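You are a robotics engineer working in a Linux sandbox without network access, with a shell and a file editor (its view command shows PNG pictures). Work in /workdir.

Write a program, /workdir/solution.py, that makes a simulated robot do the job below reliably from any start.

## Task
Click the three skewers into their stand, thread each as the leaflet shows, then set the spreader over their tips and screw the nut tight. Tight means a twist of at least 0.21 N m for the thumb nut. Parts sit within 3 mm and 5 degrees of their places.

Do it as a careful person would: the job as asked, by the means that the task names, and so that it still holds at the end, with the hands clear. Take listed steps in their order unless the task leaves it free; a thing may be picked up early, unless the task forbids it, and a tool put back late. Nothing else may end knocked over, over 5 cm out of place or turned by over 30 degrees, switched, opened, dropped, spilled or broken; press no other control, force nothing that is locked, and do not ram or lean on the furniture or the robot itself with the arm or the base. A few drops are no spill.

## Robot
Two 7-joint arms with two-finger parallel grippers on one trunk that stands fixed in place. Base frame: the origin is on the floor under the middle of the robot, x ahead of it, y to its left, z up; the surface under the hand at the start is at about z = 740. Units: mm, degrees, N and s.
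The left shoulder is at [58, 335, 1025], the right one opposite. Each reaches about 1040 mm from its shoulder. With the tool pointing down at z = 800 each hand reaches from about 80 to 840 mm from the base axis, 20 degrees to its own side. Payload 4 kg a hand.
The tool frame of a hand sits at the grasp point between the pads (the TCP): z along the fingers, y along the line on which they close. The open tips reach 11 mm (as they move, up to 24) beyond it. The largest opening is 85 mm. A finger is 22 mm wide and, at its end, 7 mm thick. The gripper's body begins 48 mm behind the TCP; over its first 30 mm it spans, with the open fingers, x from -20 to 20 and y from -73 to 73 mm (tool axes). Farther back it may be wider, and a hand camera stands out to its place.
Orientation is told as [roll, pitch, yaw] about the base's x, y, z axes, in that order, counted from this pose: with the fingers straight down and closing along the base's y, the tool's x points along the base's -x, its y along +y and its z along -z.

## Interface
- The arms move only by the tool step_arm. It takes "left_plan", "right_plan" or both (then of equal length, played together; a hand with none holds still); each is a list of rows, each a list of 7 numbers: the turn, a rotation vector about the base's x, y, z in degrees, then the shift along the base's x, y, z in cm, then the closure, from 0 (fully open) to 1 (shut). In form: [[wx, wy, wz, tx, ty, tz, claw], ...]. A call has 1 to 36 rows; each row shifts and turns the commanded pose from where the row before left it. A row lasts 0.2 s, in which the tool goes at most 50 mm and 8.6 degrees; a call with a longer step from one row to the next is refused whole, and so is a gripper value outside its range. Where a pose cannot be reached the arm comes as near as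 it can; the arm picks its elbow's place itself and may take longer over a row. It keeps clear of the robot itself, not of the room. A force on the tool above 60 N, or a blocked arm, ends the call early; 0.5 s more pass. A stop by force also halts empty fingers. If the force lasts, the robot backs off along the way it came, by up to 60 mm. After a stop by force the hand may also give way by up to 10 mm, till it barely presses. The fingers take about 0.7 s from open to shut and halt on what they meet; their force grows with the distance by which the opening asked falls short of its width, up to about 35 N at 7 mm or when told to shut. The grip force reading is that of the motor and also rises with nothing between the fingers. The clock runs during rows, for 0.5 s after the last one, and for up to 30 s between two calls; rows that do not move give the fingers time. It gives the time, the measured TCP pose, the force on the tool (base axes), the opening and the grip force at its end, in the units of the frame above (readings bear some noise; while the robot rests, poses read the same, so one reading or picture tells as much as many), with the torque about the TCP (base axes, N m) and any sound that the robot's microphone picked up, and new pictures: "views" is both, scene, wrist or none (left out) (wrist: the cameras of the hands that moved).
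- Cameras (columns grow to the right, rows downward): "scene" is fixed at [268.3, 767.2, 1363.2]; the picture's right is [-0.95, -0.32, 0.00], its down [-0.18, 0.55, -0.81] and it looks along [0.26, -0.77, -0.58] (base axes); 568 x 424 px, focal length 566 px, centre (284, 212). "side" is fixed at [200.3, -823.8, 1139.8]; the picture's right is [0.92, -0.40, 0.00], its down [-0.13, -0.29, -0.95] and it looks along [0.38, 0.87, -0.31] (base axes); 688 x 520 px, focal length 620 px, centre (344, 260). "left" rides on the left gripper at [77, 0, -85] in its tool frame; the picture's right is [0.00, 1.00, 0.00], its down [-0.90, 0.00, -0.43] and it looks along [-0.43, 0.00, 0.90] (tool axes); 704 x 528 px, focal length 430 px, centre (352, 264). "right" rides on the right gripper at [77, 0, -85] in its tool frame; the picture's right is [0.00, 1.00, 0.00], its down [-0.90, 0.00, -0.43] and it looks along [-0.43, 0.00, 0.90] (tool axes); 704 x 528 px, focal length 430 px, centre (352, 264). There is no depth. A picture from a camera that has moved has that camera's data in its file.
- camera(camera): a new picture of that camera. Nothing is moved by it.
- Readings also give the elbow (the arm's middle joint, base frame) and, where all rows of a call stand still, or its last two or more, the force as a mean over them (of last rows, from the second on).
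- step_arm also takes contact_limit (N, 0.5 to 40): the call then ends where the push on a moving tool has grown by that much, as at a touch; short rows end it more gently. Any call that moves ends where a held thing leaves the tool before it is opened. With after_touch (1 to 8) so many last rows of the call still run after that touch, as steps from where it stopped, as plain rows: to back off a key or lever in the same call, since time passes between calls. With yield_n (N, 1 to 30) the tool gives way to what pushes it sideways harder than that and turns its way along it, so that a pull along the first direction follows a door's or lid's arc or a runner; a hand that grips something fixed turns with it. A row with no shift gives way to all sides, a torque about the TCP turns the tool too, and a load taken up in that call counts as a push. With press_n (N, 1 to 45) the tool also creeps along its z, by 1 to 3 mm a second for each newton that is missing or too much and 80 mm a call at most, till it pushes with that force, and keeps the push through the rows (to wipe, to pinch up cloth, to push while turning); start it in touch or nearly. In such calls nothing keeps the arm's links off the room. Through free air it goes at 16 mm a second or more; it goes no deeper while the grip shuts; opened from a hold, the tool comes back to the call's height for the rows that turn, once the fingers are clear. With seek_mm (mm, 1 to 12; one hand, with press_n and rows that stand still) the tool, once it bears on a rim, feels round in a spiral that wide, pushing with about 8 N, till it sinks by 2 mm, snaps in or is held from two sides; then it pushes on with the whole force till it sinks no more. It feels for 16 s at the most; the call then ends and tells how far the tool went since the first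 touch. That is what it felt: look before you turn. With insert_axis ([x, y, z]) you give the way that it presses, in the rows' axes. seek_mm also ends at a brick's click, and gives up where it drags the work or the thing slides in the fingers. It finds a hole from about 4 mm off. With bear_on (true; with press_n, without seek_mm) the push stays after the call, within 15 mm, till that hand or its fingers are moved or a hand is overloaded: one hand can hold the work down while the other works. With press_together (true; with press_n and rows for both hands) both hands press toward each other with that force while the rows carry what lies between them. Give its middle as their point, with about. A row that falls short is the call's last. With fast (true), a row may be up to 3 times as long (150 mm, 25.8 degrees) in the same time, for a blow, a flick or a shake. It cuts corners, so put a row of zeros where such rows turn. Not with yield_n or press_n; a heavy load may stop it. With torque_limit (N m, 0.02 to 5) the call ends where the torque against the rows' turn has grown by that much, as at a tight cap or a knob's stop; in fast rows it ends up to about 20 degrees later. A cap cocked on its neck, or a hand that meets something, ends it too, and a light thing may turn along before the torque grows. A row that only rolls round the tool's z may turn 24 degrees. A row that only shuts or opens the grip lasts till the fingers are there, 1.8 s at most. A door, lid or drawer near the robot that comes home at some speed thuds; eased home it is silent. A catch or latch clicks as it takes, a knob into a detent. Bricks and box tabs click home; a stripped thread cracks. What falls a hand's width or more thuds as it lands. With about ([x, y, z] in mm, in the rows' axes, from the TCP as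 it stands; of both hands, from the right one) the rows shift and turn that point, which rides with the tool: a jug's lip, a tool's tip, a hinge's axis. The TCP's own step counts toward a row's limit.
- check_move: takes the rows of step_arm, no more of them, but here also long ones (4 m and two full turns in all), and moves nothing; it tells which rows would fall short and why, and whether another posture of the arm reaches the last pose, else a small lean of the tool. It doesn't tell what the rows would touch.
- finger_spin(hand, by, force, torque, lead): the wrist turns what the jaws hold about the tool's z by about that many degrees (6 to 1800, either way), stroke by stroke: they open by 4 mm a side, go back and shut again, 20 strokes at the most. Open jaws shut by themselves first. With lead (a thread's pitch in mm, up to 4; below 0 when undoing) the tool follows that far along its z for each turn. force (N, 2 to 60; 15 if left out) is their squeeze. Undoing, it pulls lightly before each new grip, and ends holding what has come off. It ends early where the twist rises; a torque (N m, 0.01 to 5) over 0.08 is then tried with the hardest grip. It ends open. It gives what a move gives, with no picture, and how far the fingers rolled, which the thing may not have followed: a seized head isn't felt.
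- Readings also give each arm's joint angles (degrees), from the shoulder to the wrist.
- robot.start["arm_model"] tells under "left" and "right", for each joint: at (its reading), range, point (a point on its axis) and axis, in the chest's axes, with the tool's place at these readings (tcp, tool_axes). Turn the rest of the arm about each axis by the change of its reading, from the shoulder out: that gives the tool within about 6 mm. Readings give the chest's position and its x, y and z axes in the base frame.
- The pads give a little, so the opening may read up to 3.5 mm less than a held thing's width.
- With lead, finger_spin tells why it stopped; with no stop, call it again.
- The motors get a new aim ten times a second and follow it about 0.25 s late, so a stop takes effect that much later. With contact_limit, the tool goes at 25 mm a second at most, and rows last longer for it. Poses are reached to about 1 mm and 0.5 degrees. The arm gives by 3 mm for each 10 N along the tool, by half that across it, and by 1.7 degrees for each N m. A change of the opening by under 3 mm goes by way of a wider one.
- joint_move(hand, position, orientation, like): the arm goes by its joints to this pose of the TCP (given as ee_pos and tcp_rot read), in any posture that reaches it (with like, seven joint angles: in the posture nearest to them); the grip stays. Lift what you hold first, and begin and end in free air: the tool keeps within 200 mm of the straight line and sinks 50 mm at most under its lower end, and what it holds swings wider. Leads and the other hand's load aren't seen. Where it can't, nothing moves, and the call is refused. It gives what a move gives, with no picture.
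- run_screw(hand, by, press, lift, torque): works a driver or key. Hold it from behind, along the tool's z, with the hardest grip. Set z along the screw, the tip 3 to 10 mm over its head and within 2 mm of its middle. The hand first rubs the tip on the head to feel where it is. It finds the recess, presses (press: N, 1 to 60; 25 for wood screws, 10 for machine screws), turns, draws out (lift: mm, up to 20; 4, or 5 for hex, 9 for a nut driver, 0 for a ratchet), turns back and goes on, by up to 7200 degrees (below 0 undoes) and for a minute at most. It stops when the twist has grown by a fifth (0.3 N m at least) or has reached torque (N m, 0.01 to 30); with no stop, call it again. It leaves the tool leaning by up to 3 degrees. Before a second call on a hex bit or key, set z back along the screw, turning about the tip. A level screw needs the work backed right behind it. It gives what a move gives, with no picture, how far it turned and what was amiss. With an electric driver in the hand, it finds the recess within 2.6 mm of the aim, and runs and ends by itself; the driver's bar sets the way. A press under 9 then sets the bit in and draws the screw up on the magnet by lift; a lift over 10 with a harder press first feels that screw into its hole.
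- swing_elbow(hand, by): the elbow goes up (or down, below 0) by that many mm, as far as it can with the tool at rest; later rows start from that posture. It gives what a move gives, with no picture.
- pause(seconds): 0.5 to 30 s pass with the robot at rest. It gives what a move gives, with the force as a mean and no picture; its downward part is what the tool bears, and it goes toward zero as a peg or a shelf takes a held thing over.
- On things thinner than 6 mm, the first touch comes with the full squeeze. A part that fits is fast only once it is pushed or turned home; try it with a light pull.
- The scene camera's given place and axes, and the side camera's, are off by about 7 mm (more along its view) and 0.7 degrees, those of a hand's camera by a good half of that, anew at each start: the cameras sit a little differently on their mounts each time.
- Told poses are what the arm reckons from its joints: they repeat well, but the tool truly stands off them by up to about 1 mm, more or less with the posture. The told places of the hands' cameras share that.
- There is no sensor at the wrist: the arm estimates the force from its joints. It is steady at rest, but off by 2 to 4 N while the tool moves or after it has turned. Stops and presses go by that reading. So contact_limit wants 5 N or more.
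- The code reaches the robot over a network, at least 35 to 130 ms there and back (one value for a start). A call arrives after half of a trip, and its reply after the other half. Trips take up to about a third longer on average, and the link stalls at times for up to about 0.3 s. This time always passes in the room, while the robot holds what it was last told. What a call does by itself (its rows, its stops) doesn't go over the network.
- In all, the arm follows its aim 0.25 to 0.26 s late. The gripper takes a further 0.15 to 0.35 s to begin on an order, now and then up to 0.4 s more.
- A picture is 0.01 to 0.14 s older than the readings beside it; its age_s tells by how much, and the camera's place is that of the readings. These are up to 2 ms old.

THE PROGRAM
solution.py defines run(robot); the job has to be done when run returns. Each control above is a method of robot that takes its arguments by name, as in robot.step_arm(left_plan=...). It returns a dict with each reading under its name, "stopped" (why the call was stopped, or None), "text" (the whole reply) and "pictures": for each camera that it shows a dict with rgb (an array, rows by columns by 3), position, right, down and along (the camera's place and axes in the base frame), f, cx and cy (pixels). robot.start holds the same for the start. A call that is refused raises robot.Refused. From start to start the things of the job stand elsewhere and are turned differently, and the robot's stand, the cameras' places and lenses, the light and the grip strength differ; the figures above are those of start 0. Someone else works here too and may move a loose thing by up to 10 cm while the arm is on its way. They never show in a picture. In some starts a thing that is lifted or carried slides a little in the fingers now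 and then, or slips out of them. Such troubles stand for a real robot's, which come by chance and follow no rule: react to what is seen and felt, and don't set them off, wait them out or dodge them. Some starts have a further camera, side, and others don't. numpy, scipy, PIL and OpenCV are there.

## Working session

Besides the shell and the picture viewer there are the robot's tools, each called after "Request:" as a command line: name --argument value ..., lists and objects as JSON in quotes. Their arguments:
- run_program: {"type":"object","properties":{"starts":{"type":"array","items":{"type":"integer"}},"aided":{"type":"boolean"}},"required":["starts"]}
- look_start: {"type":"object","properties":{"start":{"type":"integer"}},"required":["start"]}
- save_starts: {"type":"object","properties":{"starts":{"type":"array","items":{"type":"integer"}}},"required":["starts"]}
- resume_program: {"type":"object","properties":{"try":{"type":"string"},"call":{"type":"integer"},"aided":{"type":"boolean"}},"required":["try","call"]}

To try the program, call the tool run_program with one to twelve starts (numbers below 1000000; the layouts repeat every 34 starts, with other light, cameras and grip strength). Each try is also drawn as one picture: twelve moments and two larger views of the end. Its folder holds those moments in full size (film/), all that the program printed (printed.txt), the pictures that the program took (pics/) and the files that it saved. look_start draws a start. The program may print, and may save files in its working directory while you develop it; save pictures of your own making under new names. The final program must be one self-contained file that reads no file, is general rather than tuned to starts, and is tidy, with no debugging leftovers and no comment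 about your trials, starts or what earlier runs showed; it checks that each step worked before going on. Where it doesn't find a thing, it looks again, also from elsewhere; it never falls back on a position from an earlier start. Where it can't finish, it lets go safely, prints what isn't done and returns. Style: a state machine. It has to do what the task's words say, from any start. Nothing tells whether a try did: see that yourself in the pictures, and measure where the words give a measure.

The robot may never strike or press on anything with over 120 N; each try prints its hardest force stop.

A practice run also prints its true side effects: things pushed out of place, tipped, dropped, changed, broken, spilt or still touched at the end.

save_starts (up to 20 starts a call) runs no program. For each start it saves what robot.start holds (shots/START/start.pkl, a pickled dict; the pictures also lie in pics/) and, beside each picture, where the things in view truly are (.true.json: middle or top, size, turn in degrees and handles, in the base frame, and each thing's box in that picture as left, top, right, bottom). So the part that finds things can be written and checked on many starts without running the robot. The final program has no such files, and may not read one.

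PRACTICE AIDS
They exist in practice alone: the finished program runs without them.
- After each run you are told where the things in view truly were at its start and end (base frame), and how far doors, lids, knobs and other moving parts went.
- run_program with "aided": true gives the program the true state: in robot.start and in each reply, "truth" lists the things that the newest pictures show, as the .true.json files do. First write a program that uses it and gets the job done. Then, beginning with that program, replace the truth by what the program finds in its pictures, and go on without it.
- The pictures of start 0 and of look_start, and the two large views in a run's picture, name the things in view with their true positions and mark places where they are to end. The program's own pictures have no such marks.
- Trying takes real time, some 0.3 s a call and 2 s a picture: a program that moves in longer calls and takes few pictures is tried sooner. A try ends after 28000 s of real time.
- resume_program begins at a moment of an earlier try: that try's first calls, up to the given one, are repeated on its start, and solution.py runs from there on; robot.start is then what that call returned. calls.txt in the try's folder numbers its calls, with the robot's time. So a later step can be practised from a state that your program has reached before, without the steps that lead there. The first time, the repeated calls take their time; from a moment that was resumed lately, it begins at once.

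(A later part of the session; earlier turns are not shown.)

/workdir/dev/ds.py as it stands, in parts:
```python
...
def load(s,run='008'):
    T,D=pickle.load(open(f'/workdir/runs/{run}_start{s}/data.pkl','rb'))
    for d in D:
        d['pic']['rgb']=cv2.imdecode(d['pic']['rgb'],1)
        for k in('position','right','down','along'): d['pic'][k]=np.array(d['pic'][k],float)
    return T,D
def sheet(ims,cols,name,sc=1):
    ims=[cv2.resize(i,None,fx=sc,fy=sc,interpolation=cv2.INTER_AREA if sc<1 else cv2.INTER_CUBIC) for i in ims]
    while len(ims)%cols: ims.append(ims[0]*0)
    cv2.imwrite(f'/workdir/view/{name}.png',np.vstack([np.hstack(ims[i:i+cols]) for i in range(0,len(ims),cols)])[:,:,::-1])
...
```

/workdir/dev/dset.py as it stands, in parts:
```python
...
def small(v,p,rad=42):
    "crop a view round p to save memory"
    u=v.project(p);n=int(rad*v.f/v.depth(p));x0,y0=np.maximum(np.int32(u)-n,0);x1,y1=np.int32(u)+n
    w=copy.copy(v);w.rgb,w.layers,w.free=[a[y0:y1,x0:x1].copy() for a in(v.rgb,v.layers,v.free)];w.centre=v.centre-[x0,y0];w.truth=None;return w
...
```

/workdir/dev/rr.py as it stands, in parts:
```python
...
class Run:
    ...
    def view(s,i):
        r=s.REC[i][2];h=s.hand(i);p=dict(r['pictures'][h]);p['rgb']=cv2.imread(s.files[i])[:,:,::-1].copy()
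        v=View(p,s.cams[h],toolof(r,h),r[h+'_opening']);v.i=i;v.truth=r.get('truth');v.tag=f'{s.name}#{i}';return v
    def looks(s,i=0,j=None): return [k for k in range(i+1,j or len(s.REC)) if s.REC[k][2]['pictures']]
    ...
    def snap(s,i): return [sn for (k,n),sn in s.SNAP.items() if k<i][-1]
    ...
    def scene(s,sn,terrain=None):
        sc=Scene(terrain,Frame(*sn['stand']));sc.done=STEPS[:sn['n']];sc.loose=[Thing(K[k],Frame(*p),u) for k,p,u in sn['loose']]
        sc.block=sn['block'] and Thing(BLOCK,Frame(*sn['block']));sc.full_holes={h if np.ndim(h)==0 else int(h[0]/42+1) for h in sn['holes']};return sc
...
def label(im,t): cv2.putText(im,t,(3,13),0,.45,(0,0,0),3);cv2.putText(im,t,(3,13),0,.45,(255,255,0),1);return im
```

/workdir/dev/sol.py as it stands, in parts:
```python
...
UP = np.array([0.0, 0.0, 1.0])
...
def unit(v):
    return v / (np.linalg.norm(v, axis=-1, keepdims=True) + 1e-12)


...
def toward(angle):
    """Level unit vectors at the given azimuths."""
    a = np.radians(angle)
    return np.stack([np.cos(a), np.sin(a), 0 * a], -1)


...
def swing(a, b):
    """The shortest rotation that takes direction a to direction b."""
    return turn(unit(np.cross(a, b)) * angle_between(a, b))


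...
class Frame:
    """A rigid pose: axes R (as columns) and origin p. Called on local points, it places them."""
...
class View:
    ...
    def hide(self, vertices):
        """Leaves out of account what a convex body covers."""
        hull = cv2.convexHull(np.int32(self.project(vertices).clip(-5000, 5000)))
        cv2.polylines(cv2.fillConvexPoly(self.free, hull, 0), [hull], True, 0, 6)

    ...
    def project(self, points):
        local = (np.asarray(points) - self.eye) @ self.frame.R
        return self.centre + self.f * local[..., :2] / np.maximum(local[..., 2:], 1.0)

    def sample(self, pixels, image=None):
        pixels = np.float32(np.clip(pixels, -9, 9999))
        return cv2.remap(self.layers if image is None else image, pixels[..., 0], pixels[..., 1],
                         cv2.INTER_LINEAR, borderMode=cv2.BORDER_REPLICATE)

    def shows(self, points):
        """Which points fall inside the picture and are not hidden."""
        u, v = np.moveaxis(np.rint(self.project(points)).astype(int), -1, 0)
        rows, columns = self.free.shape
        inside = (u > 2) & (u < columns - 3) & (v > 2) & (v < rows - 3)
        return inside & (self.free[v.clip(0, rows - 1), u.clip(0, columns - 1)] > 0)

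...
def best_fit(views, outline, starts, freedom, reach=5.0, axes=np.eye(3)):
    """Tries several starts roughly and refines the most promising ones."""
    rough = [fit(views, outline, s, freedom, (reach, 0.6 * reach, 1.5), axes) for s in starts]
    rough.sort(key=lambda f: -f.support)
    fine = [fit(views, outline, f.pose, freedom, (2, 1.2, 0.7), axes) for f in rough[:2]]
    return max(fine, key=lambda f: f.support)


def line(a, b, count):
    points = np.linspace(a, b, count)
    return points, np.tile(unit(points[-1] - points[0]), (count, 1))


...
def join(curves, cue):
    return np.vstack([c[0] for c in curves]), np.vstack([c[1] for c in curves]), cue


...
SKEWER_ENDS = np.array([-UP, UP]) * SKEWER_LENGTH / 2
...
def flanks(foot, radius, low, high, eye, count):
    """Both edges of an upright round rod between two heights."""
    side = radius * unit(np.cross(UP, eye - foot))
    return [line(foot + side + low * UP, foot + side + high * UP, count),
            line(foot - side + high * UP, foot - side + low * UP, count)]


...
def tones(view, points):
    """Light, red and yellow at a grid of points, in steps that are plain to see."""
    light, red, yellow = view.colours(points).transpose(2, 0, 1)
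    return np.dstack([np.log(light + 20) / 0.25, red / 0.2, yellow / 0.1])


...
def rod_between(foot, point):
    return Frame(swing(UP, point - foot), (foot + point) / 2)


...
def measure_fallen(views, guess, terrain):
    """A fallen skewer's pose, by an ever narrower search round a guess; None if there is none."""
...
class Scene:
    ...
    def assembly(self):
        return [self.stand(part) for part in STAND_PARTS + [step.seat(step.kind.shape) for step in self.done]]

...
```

View /workdir/view/a.png

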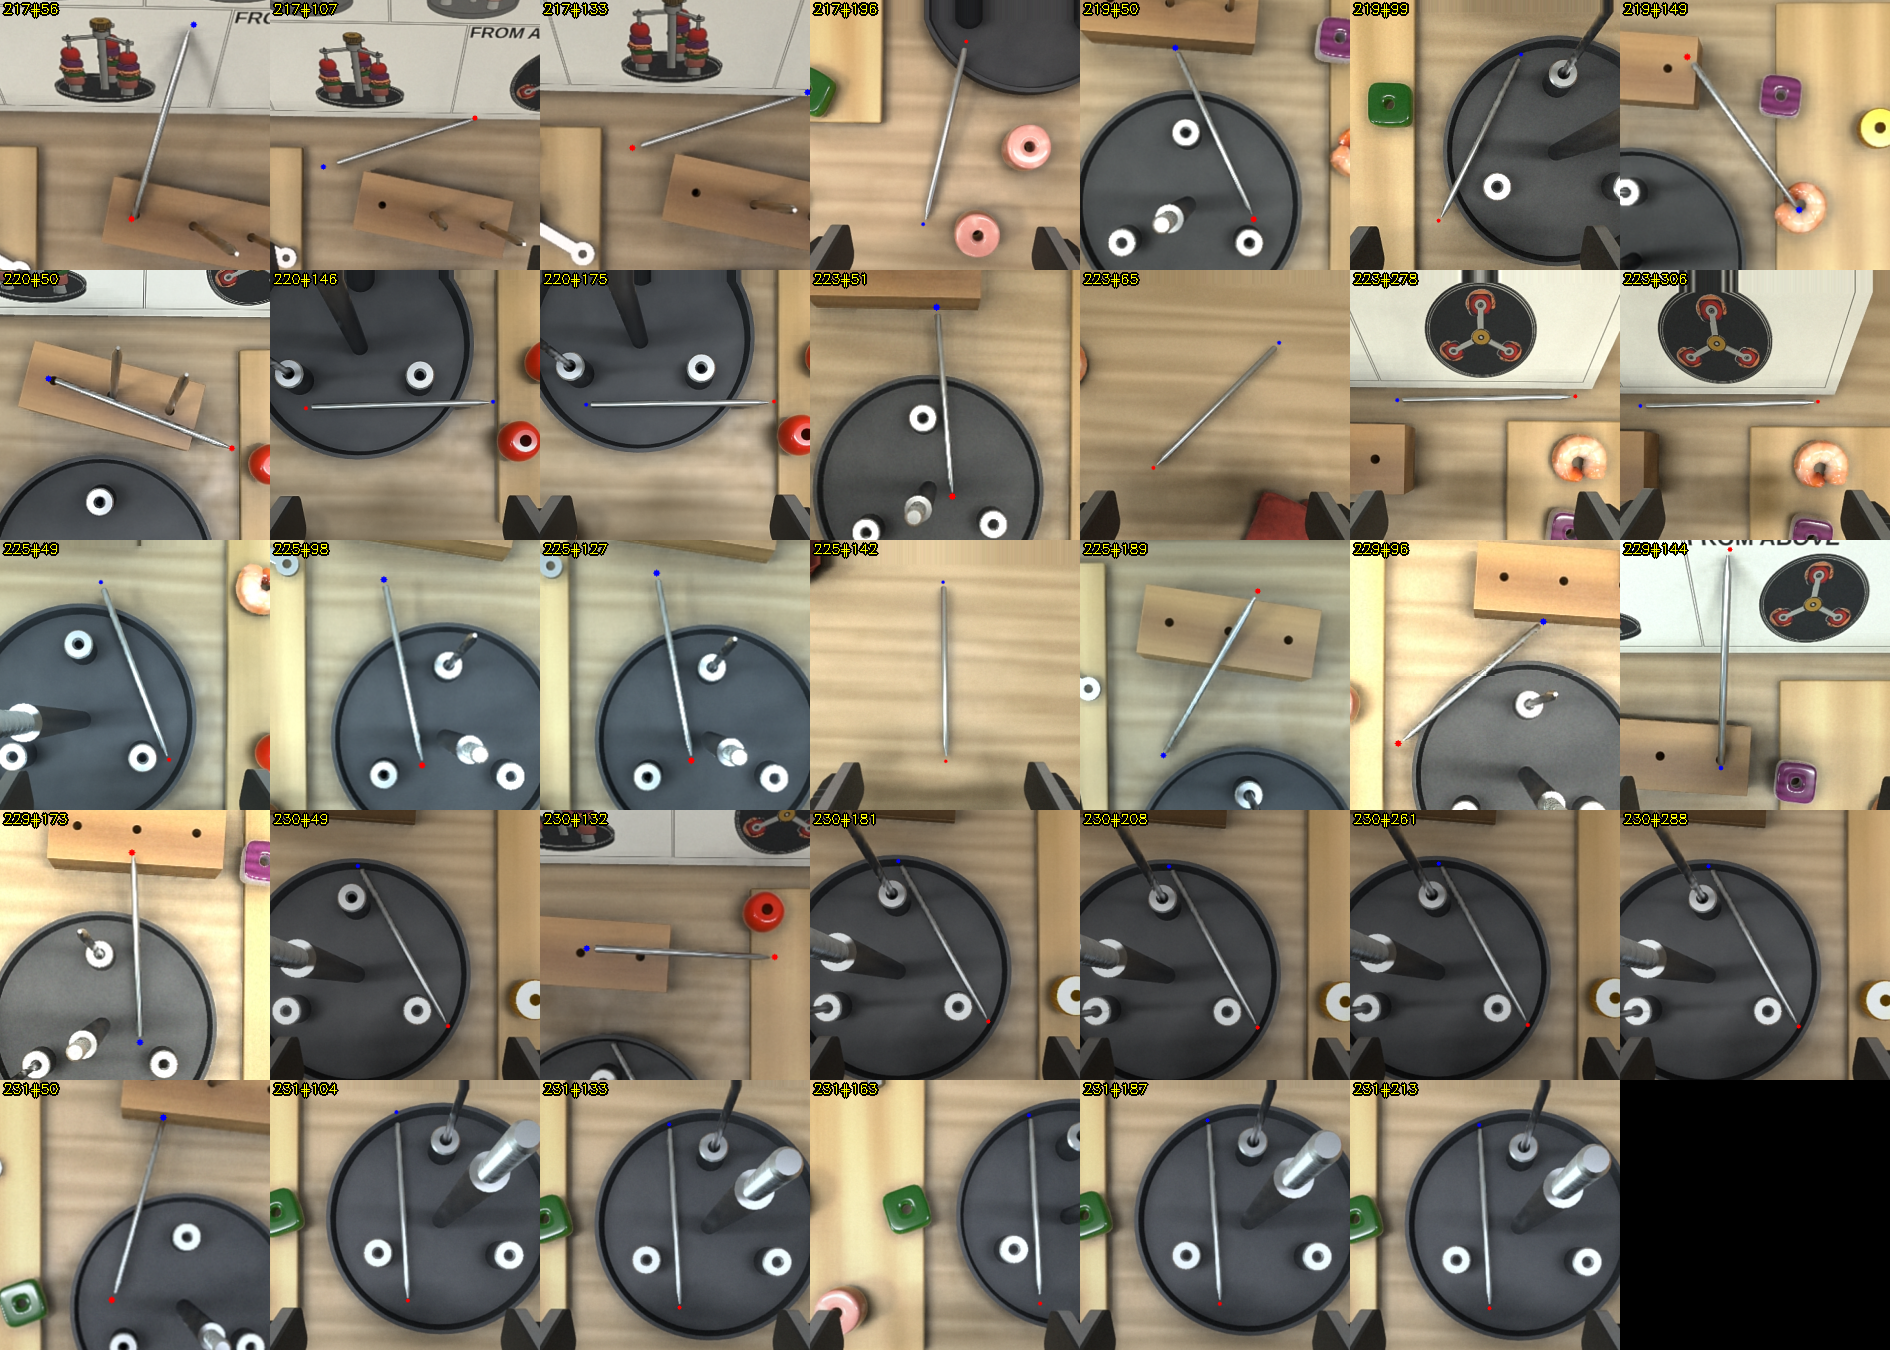

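```bash
cd /workdir && for s in 220 223 229 230 231; do echo "=== $s"; grep -B7 -E 'SETBACK the fingers' runs/011_start$s/log.txt | grep -E 'grasp|contact_limit|SETBACK| n1 ' | sed -E 's/ +/ /g; s/ j \[.*\] / /' | cut -c1-250; done; echo; grep -B6 'fell short' runs/011_start219/log.txt | cut -c1-250 | head -24; grep -B6 -A3 'was stopped' runs/011_start225/log.txt | cut -c1-250
```

```text
=== 220
 grasp left cost 0.03 [733.5 90.4 834.1] yaw 150.0 lean 20.0 to -30 open 30.8 thing [736.2 88.9 808.5] yaw 0.0 lean 0.0 hold z 25.6
 #121 338.6 l n1 [732.9, 90.4, 920.6] F [-1.4, -0.2, 1.0] op 31.3 
 #122 342.8 l n18 contact_limit=8 [732.9, 90.2, 833.5] F [0.3, 1.3, 0.9] op 31.3 
 #123 344.2 l n1 [732.9, 90.6, 833.9] F [0.4, 1.6, -0.2] op 0.0 
 #124 345.6 l n1 [732.9, 90.6, 834.0] F [0.6, 1.4, 0.2] op 30.8 
!! SETBACK the fingers missed the skewer
=== 223
 grasp right cost 0.04 [742.3 -68.5 834.1] yaw -165.0 lean 20.0 to 15 open 30.8 thing [745.2 -67.7 808.5] yaw 0.0 lean 0.0 hold z 25.6
 #144 396.2 r n1 [742.1, -68.2, 920.1] F [-0.3, 0.3, -0.3] op 31.3 
 #145 400.4 r n18 contact_limit=8 [742.3, -68.0, 833.6] F [-1.3, 1.4, 1.2] op 31.3 
 #146 401.7 r n1 [742.2, -68.0, 833.9] F [-1.5, 0.9, 0.7] op 0.0 
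 #147 403.1 r n1 [742.3, -69.1, 834.1] F [0.7, -0.8, 1.1] op 30.7 
!! SETBACK the fingers missed the skewer
 grasp right cost 1.10 [743.3 -70.9 834.1] yaw -135.0 lean 20.0 to 45 open 30.8 thing [745.4 -68.7 808.5] yaw 0.0 lean 0.0 hold z 25.6
 #170 456.6 r n1 [742.9, -70.7, 921.1] F [-0.1, 0.4, 1.3] op 31.3 
 #171 460.9 r n18 contact_limit=8 [743.4, -71.1, 834.9] F [-0.7, -1.1, -0.2] op 31.3 
 #172 462.1 r n1 [743.2, -70.9, 834.6] F [-2.1, -0.6, -0.9] op 0.0 
 #173 463.4 r n1 [743.2, -70.9, 834.6] F [-1.6, -0.1, -0.9] op 30.7 
!! SETBACK the fingers missed the skewer
=== 229
 grasp right cost 0.27 [762. -19.6 833.7] yaw -135.0 lean 30.0 to 45 open 30.8 thing [765.4 -16.1 808.5] yaw 0.0 lean 0.0 hold z 25.2
 #119 346.0 r n1 [762.0, -19.9, 920.1] F [0.5, 0.0, -1.5] op 31.3 
 #120 350.2 r n18 contact_limit=8 [762.2, -19.3, 833.7] F [0.2, -0.6, 3.3] op 31.3 
 #121 351.6 r n1 [762.2, -19.2, 833.8] F [0.0, 0.0, 3.3] op 0.0 
 #122 353.0 r n1 [762.2, -19.2, 833.8] F [-0.1, -0.1, 3.2] op 30.9 
!! SETBACK the fingers missed the skewer
=== 230
 grasp left cost 7.24 [580.9 -45.2 767.5] yaw 29.3 lean 40.0 to 29 open 22.8 thing [600.5 -34.1 748.6] yaw 29.3 lean 90.0 to -151 hold z 22.5
 #54 177.4 l n5 contact_limit=8 [580.7, -45.0, 774.1] F [-0.3, -0.6, 1.8] op 22.8 {'stopped': 'stopped in row 5 (left hand): the force on the tool changed '}
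!! SETBACK the fingers met something above the skewer
 grasp left cost 0.04 [721.2 17.9 834.1] yaw 150.0 lean 20.0 to -30 open 30.8 thing [723.8 16.4 808.5] yaw 0.0 lean 0.0 hold z 25.6
 #156 456.6 l n1 [721.6, 17.7, 920.3] F [0.0, -1.3, -0.3] op 30.8 
 #157 460.8 l n18 contact_limit=8 [721.4, 17.9, 833.4] F [-2.2, 1.2, 0.0] op 30.8 
 #158 462.2 l n1 [721.3, 17.9, 833.4] F [-2.5, 1.2, -0.3] op 0.0 
 #159 463.7 l n1 [721.3, 17.9, 833.5] F [-2.6, 1.3, -0.1] op 30.8 
!! SETBACK the fingers missed the skewer
 grasp left cost 8.49 [581.4 -45. 767.5] yaw 29.1 lean 40.0 to 29 open 22.8 thing [601.1 -34.1 748.6] yaw 29.1 lean 90.0 to -151 hold z 22.5
 #186 550.1 l n5 contact_limit=8 [580.9, -46.0, 774.4] F [-0.6, 3.6, 0.0] op 22.4 {'stopped': 'stopped in row 5 (left hand): the force on the tool changed '}
!! SETBACK the fingers met something above the skewer
 grasp left cost 12.63 [582.4 -44.2 768.5] yaw 29.1 lean 30.0 to 29 open 22.8 thing [600.1 -34.4 748.5] yaw 29.1 lean 90.0 to -151 hold z 20.3
 #213 649.0 l n5 contact_limit=8 [581.0, -43.7, 775.2] F [0.1, 2.2, -0.1] op 22.4 {'stopped': 'stopped in row 5 (left hand): the force on the tool changed '}
!! SETBACK the fingers met something above the skewer
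 grasp left cost 14.49 [580.6 -45.3 767.5] yaw 29.2 lean 40.0 to 29 open 22.8 thing [600.2 -34.3 748.5] yaw 29.1 lean 90.0 to -151 hold z 22.5
 #266 800.9 l n5 contact_limit=8 [580.9, -45.3, 774.4] F [-0.9, 1.8, 0.3] op 23.2 {'stopped': 'stopped in row 5 (left hand): the force on the tool changed '}
!! SETBACK the fingers met something above the skewer
 grasp left cost 17.48 [580.9 -45. 767.5] yaw 29.2 lean 40.0 to 29 open 22.8 thing [600.5 -34. 748.6] yaw 29.2 lean 90.0 to -151 hold z 22.5
 #293 901.3 l n5 contact_limit=8 [581.3, -45.7, 774.3] F [-1.7, 0.0, 0.5] op 22.8 {'stopped': 'stopped in row 5 (left hand): the force on the tool changed '}
!! SETBACK the fingers met something above the skewer
=== 231
 grasp right cost 14.64 [593. 39.6 770.2] yaw -178.2 lean 51.5 to -25 open 11.8 thing [587.5 28. 752.4] yaw 4.1 lean 86.4 to -176 hold z -7.5
 #109 330.3 r n6 contact_limit=8 [593.1, 41.5, 773.7] F [-2.4, 2.1, 5.4] op 11.6 
 #110 331.5 r n1 [593.0, 41.4, 773.4] F [-1.6, 2.5, 6.2] op 0.0 
 #111 333.3 r n1 [593.2, 41.1, 774.2] F [-0.8, -1.2, 2.9] op 11.9 
!! SETBACK the fingers missed the skewer
 grasp left cost 10.87 [524.5 21.4 767.4] yaw 3.5 lean 40.0 to 4 open 11.8 thing [586.9 25.3 748.4] yaw 3.5 lean 90.0 to -176 hold z 62.5
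 #137 427.5 l n5 contact_limit=8 [523.1, 22.1, 773.4] F [-1.3, -1.0, 0.6] op 11.6 {'stopped': 'stopped in row 5 (left hand): the force on the tool changed '}
!! SETBACK the fingers met something above the skewer
 grasp left cost 11.58 [521.1 20.1 768.6] yaw -174.8 lean 33.9 to 5 open 30.8 thing [582.5 25.7 752.8] yaw 5.6 lean 86.1 to -175 hold z 60.3
 #167 512.1 l n6 contact_limit=8 [521.2, 19.9, 773.4] F [-0.7, -0.2, 0.6] op 30.9 {'stopped': 'stopped in row 6 (left hand): the force on the tool changed '}
!! SETBACK the fingers met something above the skewer
 grasp left cost 16.87 [524.4 21.4 767.4] yaw 3.7 lean 39.9 to 4 open 11.8 thing [586.7 25.4 748.4] yaw 3.7 lean 89.9 to -176 hold z 62.5
 #191 594.0 l n5 contact_limit=8 [525.9, 22.0, 773.5] F [-1.3, -0.6, 1.9] op 11.9 {'stopped': 'stopped in row 5 (left hand): the force on the tool changed '}
!! SETBACK the fingers met something above the skewer
 grasp left cost 19.88 [524.6 21.5 767.4] yaw 3.5 lean 40.0 to 3 open 11.8 thing [587. 25.3 748.5] yaw 3.5 lean 90.0 to -177 hold z 62.5
 #217 686.4 l n5 contact_limit=8 [523.1, 22.3, 773.6] F [0.2, 2.2, 1.9] op 11.6 {'stopped': 'stopped in row 5 (left hand): the force on the tool changed '}
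!! SETBACK the fingers met something above the skewer

   #162 474.9 r n1 [604.1, -53.1, 884.0] F [1.6, -0.8, -0.6] op 4.5 j [-25  94 -68  59 -13  72 111] 
   #163 478.9 r n17 contact_limit=8 [604.7, -52.0, 815.3] F [2.7, 0.9, 0.1] op 4.5 j [-23 101 -66  53 -11  74 116] {'stopped': 'stopped in row 17 (right hand): the force on the tool change'}
   #164 496.1 r n5 press_n=10 seek_mm=4 insert_axis=[0, 0, -1] [604.1, -56.4, 811.3] F [7.6, 4.5, 6.6] op 4.8 j [-21 101 -66  49 -11  78 117] {'the right tool went since the first touch': '[-0.5, -4.3, -3.7]'}
!! SETBACK the skewer did not click in
== recover [2 skewer] cpu 123
   #165 498.6 r n10 [599.0, -59.1, 999.3] F [-0.4, -0.5, -0.4] op 4.5 j [-25  83 -70  60 -17  75 103] 
!! SETBACK the right arm fell short
--
   #180 546.9 r n5 [371.4, -155.2, 935.8] F [0.7, 0.7, -0.5] op 14.8 j [ -7  22 -49 110  21  57  38] 
== choose [2 skewer] cpu 132
== study [2 skewer] cpu 132
   #181 551.6 r n18 [360.8, -155.0, 833.5] F [0.9, 1.6, 0.5] op 85.2 j [  32   22  -16  141   94   24 -137] 
   #182 552.9 r n3 views=wrist [361.0, -155.3, 833.4] F [-0.5, 1.5, 0.8] op 84.8 j [  32   22  -16  141   94   24 -137] 
   #183 556.4 r n8 [307.1, -156.3, 852.0] F [0.9, 0.4, 0.2] op 84.8 j [   8   29  -63  145   83   49 -140] {'right hand out of reach, approached as far as the arm can': 'row 8 (row 8: joint 4 at its end (1 is at the shoulder); sho'}
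!! SETBACK the right arm fell short
--
  stand [623.4  -2.9 740. ] yaw -2.7 lean 0.0 onion[ 749 -111  752]0.96 shrimp[ 461 -111  746]0.90 sausage[482  34 750]0.88 sausage[424 -45 750]0.80 shrimp[ 667 -123  752]0.97 onion[ 562 -197  752]0.97 onion[629 186 752]0.96 shrimp[ 469 -167  746]0.9
== choose [2 skewer] cpu 148
== study [2 skewer] cpu 148
   #201 610.0 r n11 [359.9, -165.7, 837.8] F [0.4, 0.6, -0.9] op 84.8 j [  40   20   -4  142   95   18 -137] 
   #202 611.2 r n3 views=wrist [360.3, -165.5, 838.4] F [-0.9, 0.9, 0.3] op 85.2 j [  40   20   -4  142   95   18 -136] 
   #203 615.0 r n8 [305.1, -165.6, 867.6] F [0.2, 0.1, 0.2] op 84.8 j [   5   21  -61  144   77   41 -131] {'right hand out of reach, approached as far as the arm can': 'row 8 (row 8: joint 4 at its end (1 is at the shoulder); sho'}
!! SETBACK the right arm fell short
--
   #102 311.9 l n7 contact_limit=8 [691.8, 96.2, 769.5] F [0.0, 0.4, -0.4] op 30.4 j [ 10  58 -10  67  -3  43 -23] 
   #103 313.2 l n1 [691.9, 95.9, 770.8] F [0.0, -0.5, -0.1] op 4.4 j [ 10  58 -10  67  -3  43 -23] 
   #104 314.4 l n3 [691.6, 96.0, 806.6] F [1.0, -0.8, -1.4] op 0.0 j [ 10  55 -10  66  -3  47 -23] 
!! SETBACK the skewer left the fingers
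== recover [1 skewer] cpu 98
   #105 315.3 l n7 [692.2, 95.6, 810.8] F [0.5, -0.3, -1.6] op 0.0 j [ 10  54 -10  66  -3  47 -23] {'stopped': 'stopped in row 2 (left hand): the held thing left the tool; '}
!! SETBACK the left arm was stopped: stopped in row 2 (left hand): the held thing left the tool; the commanded pose is now the measured one
== recover [1 skewer] cpu 98
   #106 317.4 l n7 [691.1, 96.0, 933.4] F [-1.2, -0.4, -2.5] op 0.0 j [ 11  47  -9  57  -4  63 -26] 
== search [1 skewer] cpu 98
```

```bash
cd /workdir/dev && cat > t37.py <<'E'
from rr import *
ims=[];out=[]
for d,i,c,az,p in pickle.load(open('cache/study011.pkl','rb')):
    if not p: continue
    r=Run(d);p=Frame(*p);V=[r.view(j) for j in r.looks(i)[:3]];col=[]
    for v in V:
        side=unit(np.cross(p.axis,p.p-v.eye));P=p.p+np.r_[-76:-44:.14,44:76:.14][None,:,None]*p.axis+np.arange(-5.5,5.5,.2)[:,None,None]*side
        col.append(v.sample(v.project(P),v.rgb))
    im=np.vstack(col).copy();im[::6,[82,375]]=(0,255,255);im[:,229]=255;im[-2:]=255;im[:,-3:]=255;ims.append(label(im,V[1].tag))
sheet(ims,4,'a')
E
python t37.py
```

```text
(no output)
```

View /workdir/view/a.png

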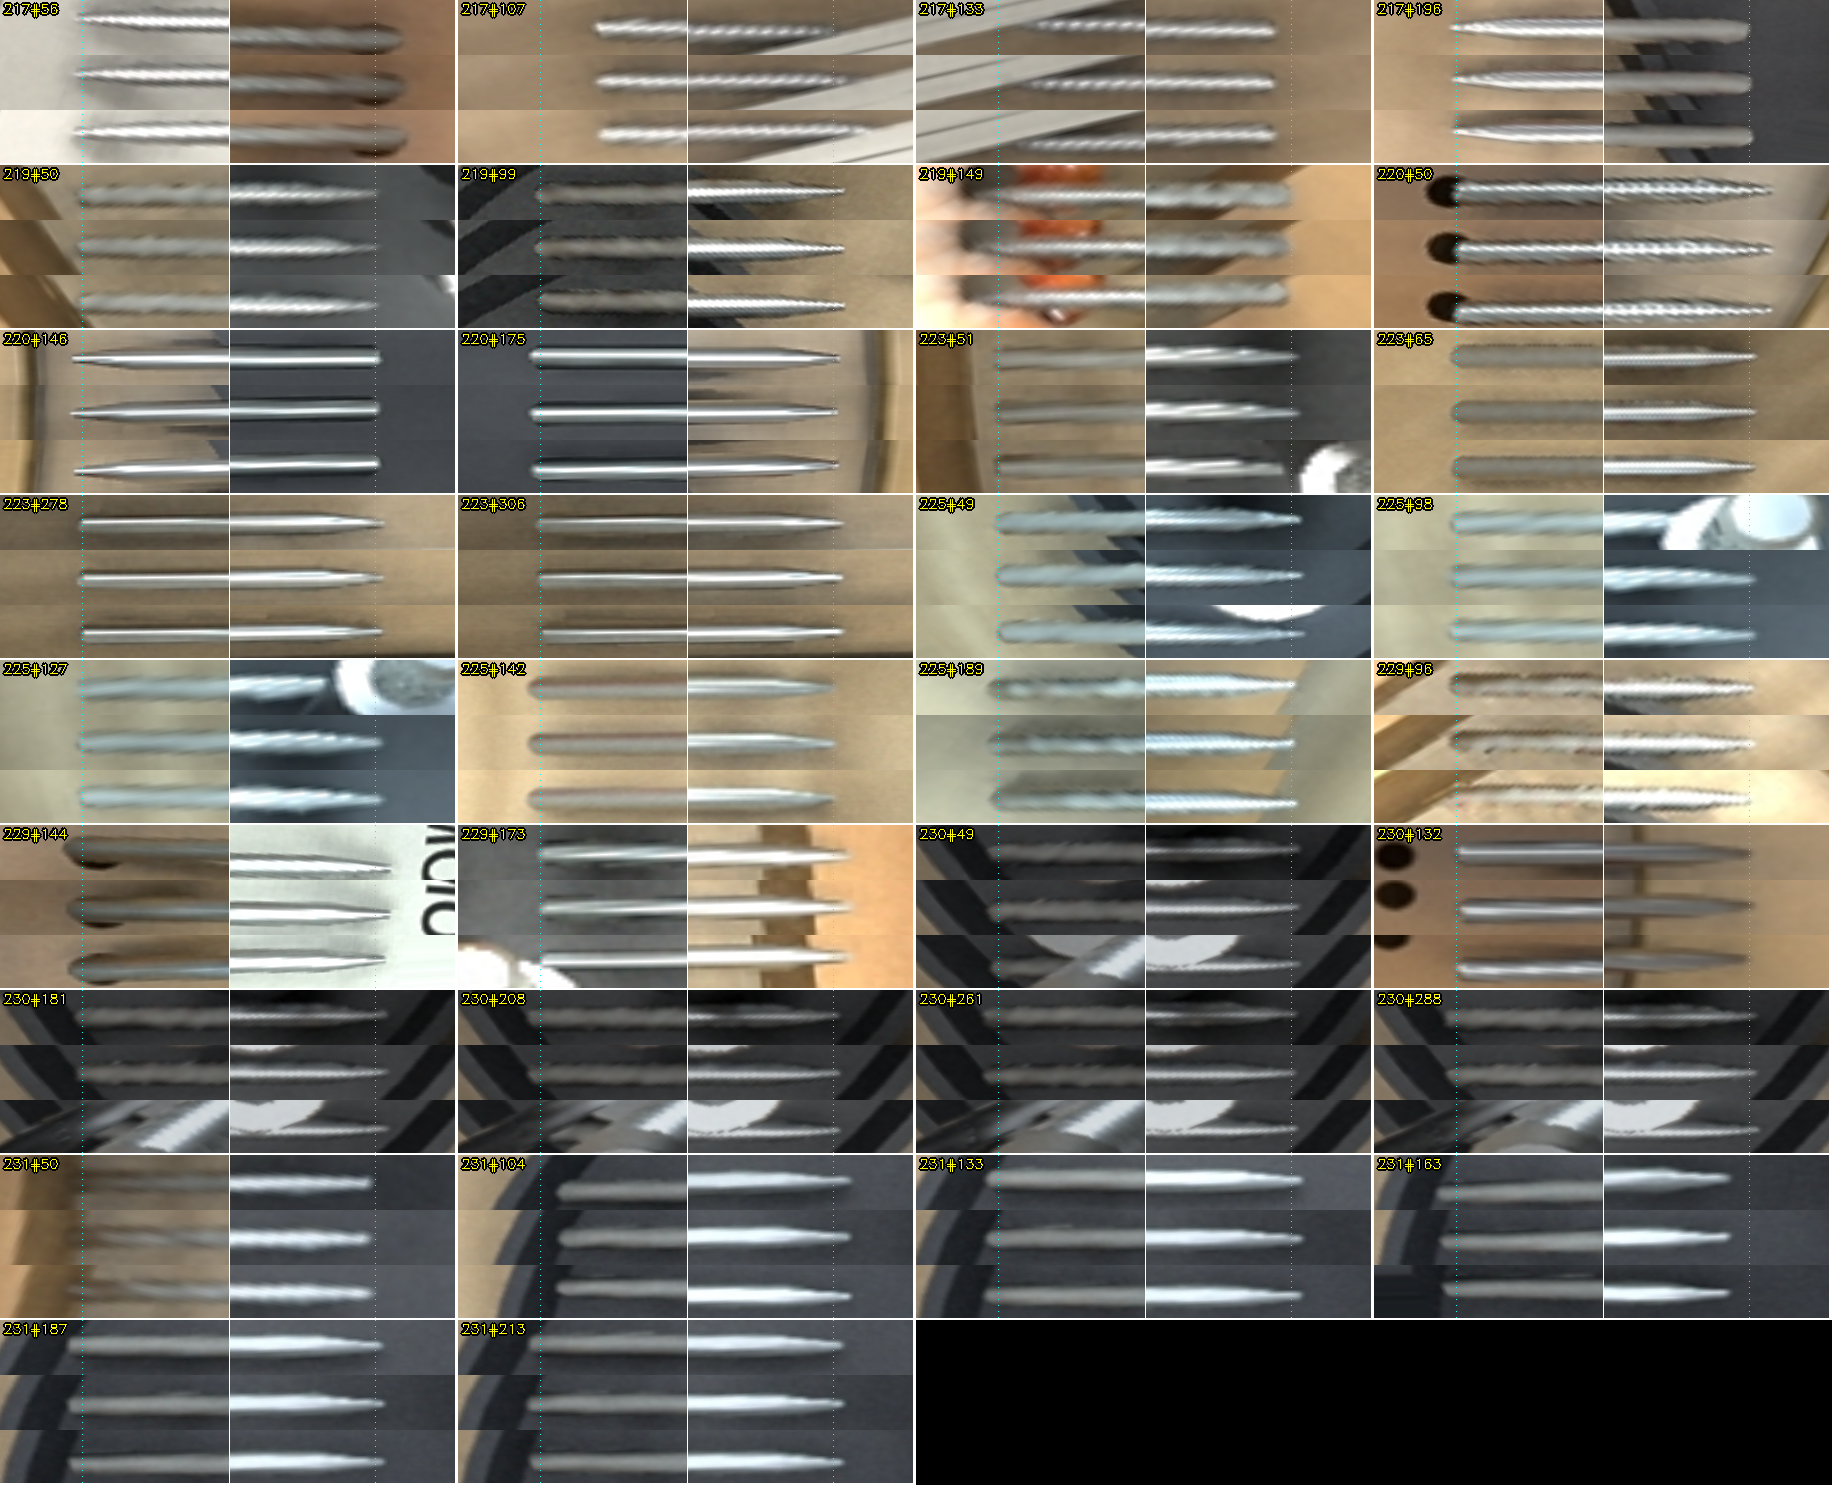

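```bash
cd /workdir/dev && cat > t38.py <<'E'
from dset import *
sol.settled=lambda e,t:e
wrong={('217',54),('217',131),('217',194),('219',147),('220',144)}
out=[]
for d,i,c,az,p in pickle.load(open('cache/study011.pkl','rb')):
    if not p: continue
    r=Run(d);p0=Frame(*p);V=[r.view(j) for j in r.looks(i)[:3]];sc=r.scene(r.snap(i+1))
    for v in V:
        for q in sc.assembly(): v.hide(q)
    p=measure_fallen(V,Frame(swing(UP,toward(az)),c),None)
    bad=V[1].tag in('217#56','217#133','217#196','219#149','220#146')
    if bad: p=rod_between(*p(-SKEWER_ENDS))
    print(V[1].tag,p(SKEWER_ENDS)[:,2],p0(SKEWER_ENDS)[::-1 if bad else 1,2],end=' | ')
    out.append((V[1].tag,[small(v,p.p,100) for v in V],p))
D=pickle.load(open('cache/rods0.pkl','rb'))
for name,R,p in pickle.load(open('cache/rods1.pkl','rb')):
    r=Run(int(name));sc=r.scene(r.snap(D[name][2]+1));V=[r.view(i) for i in D[name][0][:3]]
    for v in V:
        for q in sc.assembly(): v.hide(q)
    out.append(('far'+name,[small(v,p,100) for v in V],Frame(R,p)))
pickle.dump(out,open('cache/rods2.pkl','wb'))
E
python t38.py; cat > t39.py <<'E'
from dset import *
D=pickle.load(open('cache/rods2.pkl','rb'))
def A(views,pose,sat=.8,d=.7):
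    "best match of the skewer's end outlines"
    s=np.r_[np.linspace(-64.5,-52,10),np.linspace(53,65.5,10)];r=np.interp(s,[52,66],[2.5,.5])
    shifts=np.arange(-7,7.1,.5);lat=np.arange(-1,1.01,.25);tot=0
    for v in views:
        side=unit(np.cross(pose.axis,pose.p-v.eye))
        def edge(s,t,ds,dt):
            P=pose.p+(shifts[:,None,None]+s)[...,None]*pose.axis+(lat[:,None]+t)[...,None]*side;P=P.reshape(-1,len(s),3);o=ds*pose.axis+dt*side
            g=np.linalg.norm(tones(v,P+o)-tones(v,P-o),axis=2);return np.where(v.shows(P),g/(g+sat),.25).reshape(len(shifts),len(lat),-1)
        e=np.sqrt(edge(s,r,0,d)*edge(s,-r,0,d));cap=edge(np.full(3,-65.7),np.array([-1.2,0,1.2]),d,0)
        tot+=(e[...,:10].sum(2)+cap.sum(2)).max(1)+e[...,10:].sum(2).max(1)
    return tot.max()/len(views)
def B(views,pose):
    def outline(eye):
        side=unit(np.cross(UP,eye));c=[-65.5*UP-2.5*side,-65.5*UP+2.5*side]
        return [join(flanks(np.zeros(3),2.5,-65,-52,eye,10)+[line(52*UP+2.5*side,66*UP+.5*side,10),line(66*UP-.5*side,52*UP-2.5*side,10),line(-65.7*UP-1.5*side,-65.7*UP+1.5*side,6)],'any')]
    return best_fit(views,outline,[pose+s*pose.axis for s in(-4,0,4)],[.7,.7,2,.5,.5,.01],1.5,pose.R).support
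def C(views,pose):
    "sharpness of the end: biggest step along the axis relative to the shaft's own contrast"
    out=[]
    for end in(-1,1):
        num=den=0
        for v in views:
            side=unit(np.cross(pose.axis,pose.p-v.eye));s=np.arange(40,80,.5)
            P=pose.p+end*s[:,None,None]*pose.axis+np.linspace(-2,2,9)[:,None]*side
            t=tones(v,P);bg=(tones(v,P[:,4:5]+4.5*side)+tones(v,P[:,4:5]-4.5*side))/2
            step=np.linalg.norm(t[5:]-t[:-5],axis=2).mean(1)-np.linalg.norm(bg[5:]-bg[:-5],axis=2)[:,0]
            num+=step[30:65];den+=np.linalg.norm(t-bg,axis=2)[15:30].mean()
        out.append(num.max()/den)
    return out[0]
for name,f in [('A',A),('A.3',lambda v,p:A(v,p,.3)),('A2',lambda v,p:A(v,p,2)),('Ad1',lambda v,p:A(v,p,.8,1.)),('B',lambda v,p:10*B(v,p)),('C',lambda v,p:3*C(v,p))]:
    m=np.array([f(V,p)-f(V,rod_between(*p(-SKEWER_ENDS))) for _,V,p in D]);print(name,(m[:34]<0).sum(),(m[34:]<0).sum(),np.round(m,1),[D[i][0] for i in np.flatnonzero(m<0)])
E
python t39.py
```

```text
217#56 [765.85 807.04] [760.88 813.76] | 217#107 [741.27 742.77] [742.53 750.51] | 217#133 [741.86 741.45] [738.38 749.18] | 217#196 [756.9  741.09] [757.66 742.58] | 219#50 [757.36 749.36] [759.35 748.87] | 219#99 [749.65 756.86] [748.41 758.6 ] | 219#149 [769.22 751.71] [763.24 748.44] | 220#50 [771.62 772.34] [765.62 766.34] | 220#146 [750.43 757.38] [748.44 758.62] | 220#175 [750.46 758.26] [748.46 758.75] | 223#51 [759.46 751.07] [760.95 748.84] | 223#65 [742.46 743.54] [742.46 742.54] | 223#278 [742.44 742.22] [742.44 742.47] | 223#306 [743.13 742.02] [742.38 742.52] | 225#49 [758.27 750.82] [758.01 748.58] | 225#98 [759.84 748.78] [760.09 748.53] | 225#127 [760.07 748.62] [760.57 748.62] | 225#142 [742.67 742.77] [742.42 742.52] | 225#189 [741.79 790.13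] [742.15 784.52] | 229#96 [756.33 757.18] [756.33 756.68] | 229#144 [768.5 811.9] [763.61 818.54] | 229#173 [748.35 769.44] [748.55 763.49] | 230#49 [748.78 751.57] [748.53 748.57] | 230#132 [786.8  746.18] [781.1  748.13] | 230#181 [748.53 751.11] [748.53 748.61] | 230#208 [749.55 751.2 ] [748.55 748.45] | 230#261 [751.72 751.04] [748.47 748.54] | 230#288 [747.83 750.87] [748.58 748.62] | 231#50 [754.86 757.27] [756.11 756.77] | 231#104 [750.93 750.63] [756.42 748.39] | 231#133 [751.46 750.68] [748.46 748.43] | 231#163 [763.15 746.7 ] [757.17 748.42] | 231#187 [751.38 751.01] [748.38 748.51] | 231#213 [752.06 750.45] [748.56 748.45] | A 1 2 [ 0.8  0.2  0.8  2.9  2.3  1.1  1.5  2.7  1.7  2.   1.7  2.   0.8  1.   2.4  1.   0.3  1.9  0.9  1.4  1.4 -0.2  2.1  0.7  1.8  1.9  1.4  2.   1.5  2.1  2.1  1.5  2.
  1.6  0.5  1.   1.2  1.5  0.7 -0.3  0.6  0.8  0.8  0.3  0.4  0.5  0.4 -0.3  1.6  2.3] ['229#173', 'far211', 'far216']
A.3 1 2 [ 1.   0.6  1.5  2.4  2.1  1.   1.4  2.3  1.9  2.3  1.4  1.6  0.9  1.   2.5  1.3  0.4  1.7  0.6  1.2  1.6 -0.5  1.8  0.8  1.2  1.4  0.9  1.6  1.2  1.7  1.6  0.9  1.7
  1.4  0.5  1.1  1.4  1.8  1.  -0.   0.5  0.8  0.3  0.6  0.2  0.4  0.3 -0.3  1.4  1.8] ['229#173', 'far211', 'far216']
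A2 0 2 [ 0.5  0.   0.2  2.6  2.1  1.   1.1  2.4  0.8  1.1  1.6  1.7  0.5  0.7  1.8  0.4  0.1  1.5  0.9  1.2  0.5  0.1  1.8  0.4  1.8  1.6  1.4  1.8  1.4  2.   1.9  1.9  1.7
  1.5  0.5  0.8  0.7  1.   0.4 -0.3  0.5  0.6  0.9  0.2  0.5  0.5  0.4 -0.   1.4  2. ] ['far211', 'far216']
Ad1 1 2 [ 0.5  0.3  1.2  2.1  1.6  0.7  1.3  2.2  1.2  1.5  1.3  1.7  0.7  0.7  1.9  0.8  0.1  1.6  0.7  1.2  0.9 -0.6  1.8  0.6  1.3  1.2  0.8  1.6  1.1  2.   1.8  0.9  1.9
  1.3  0.3  0.9  1.1  1.5  0.6 -0.2  0.6  0.6  0.3  0.4  0.2  0.3  0.3 -0.5  1.4  1.9] ['229#173', 'far211', 'far216']
B 5 2 [ 1.  -1.2  0.5  1.7  1.2  0.7  0.6  0.5  2.3  2.   1.7  1.5 -0.1  0.7  1.6  2.4  2.3  2.1  1.5  0.5  2.5  0.9  0.6  1.1  1.1  0.8  0.1  1.6  3.1 -0.5  0.2  1.3 -0.1
 -0.1  1.7  1.  -0.3  2.4  2.1  1.2  2.   1.7  0.7  1.2  1.3  0.8  0.9  1.   2.2 -0.1] ['217#107', '223#278', '231#104', '231#187', '231#213', 'far209', 'far171']
C 2 5 [ 0.   1.4  1.4  1.2  1.4  0.9 -0.4  7.7  1.5  1.7  0.6  1.9  1.3  0.7  0.6  1.5  1.2  2.6  1.4  1.9  1.7 -0.3  3.3  0.8  1.9  2.1  1.5  2.3  0.1  2.4  2.7  0.5  2.6
  2.7  0.6 -1.   2.   1.   1.1  1.4  1.3  0.5 -1.4 -0.5  1.5 -0.8 -0.3  0.7  1.6  1.1] ['219#149', '229#173', 'far209', 'far212', 'far214', 'far215', 'far215']
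```

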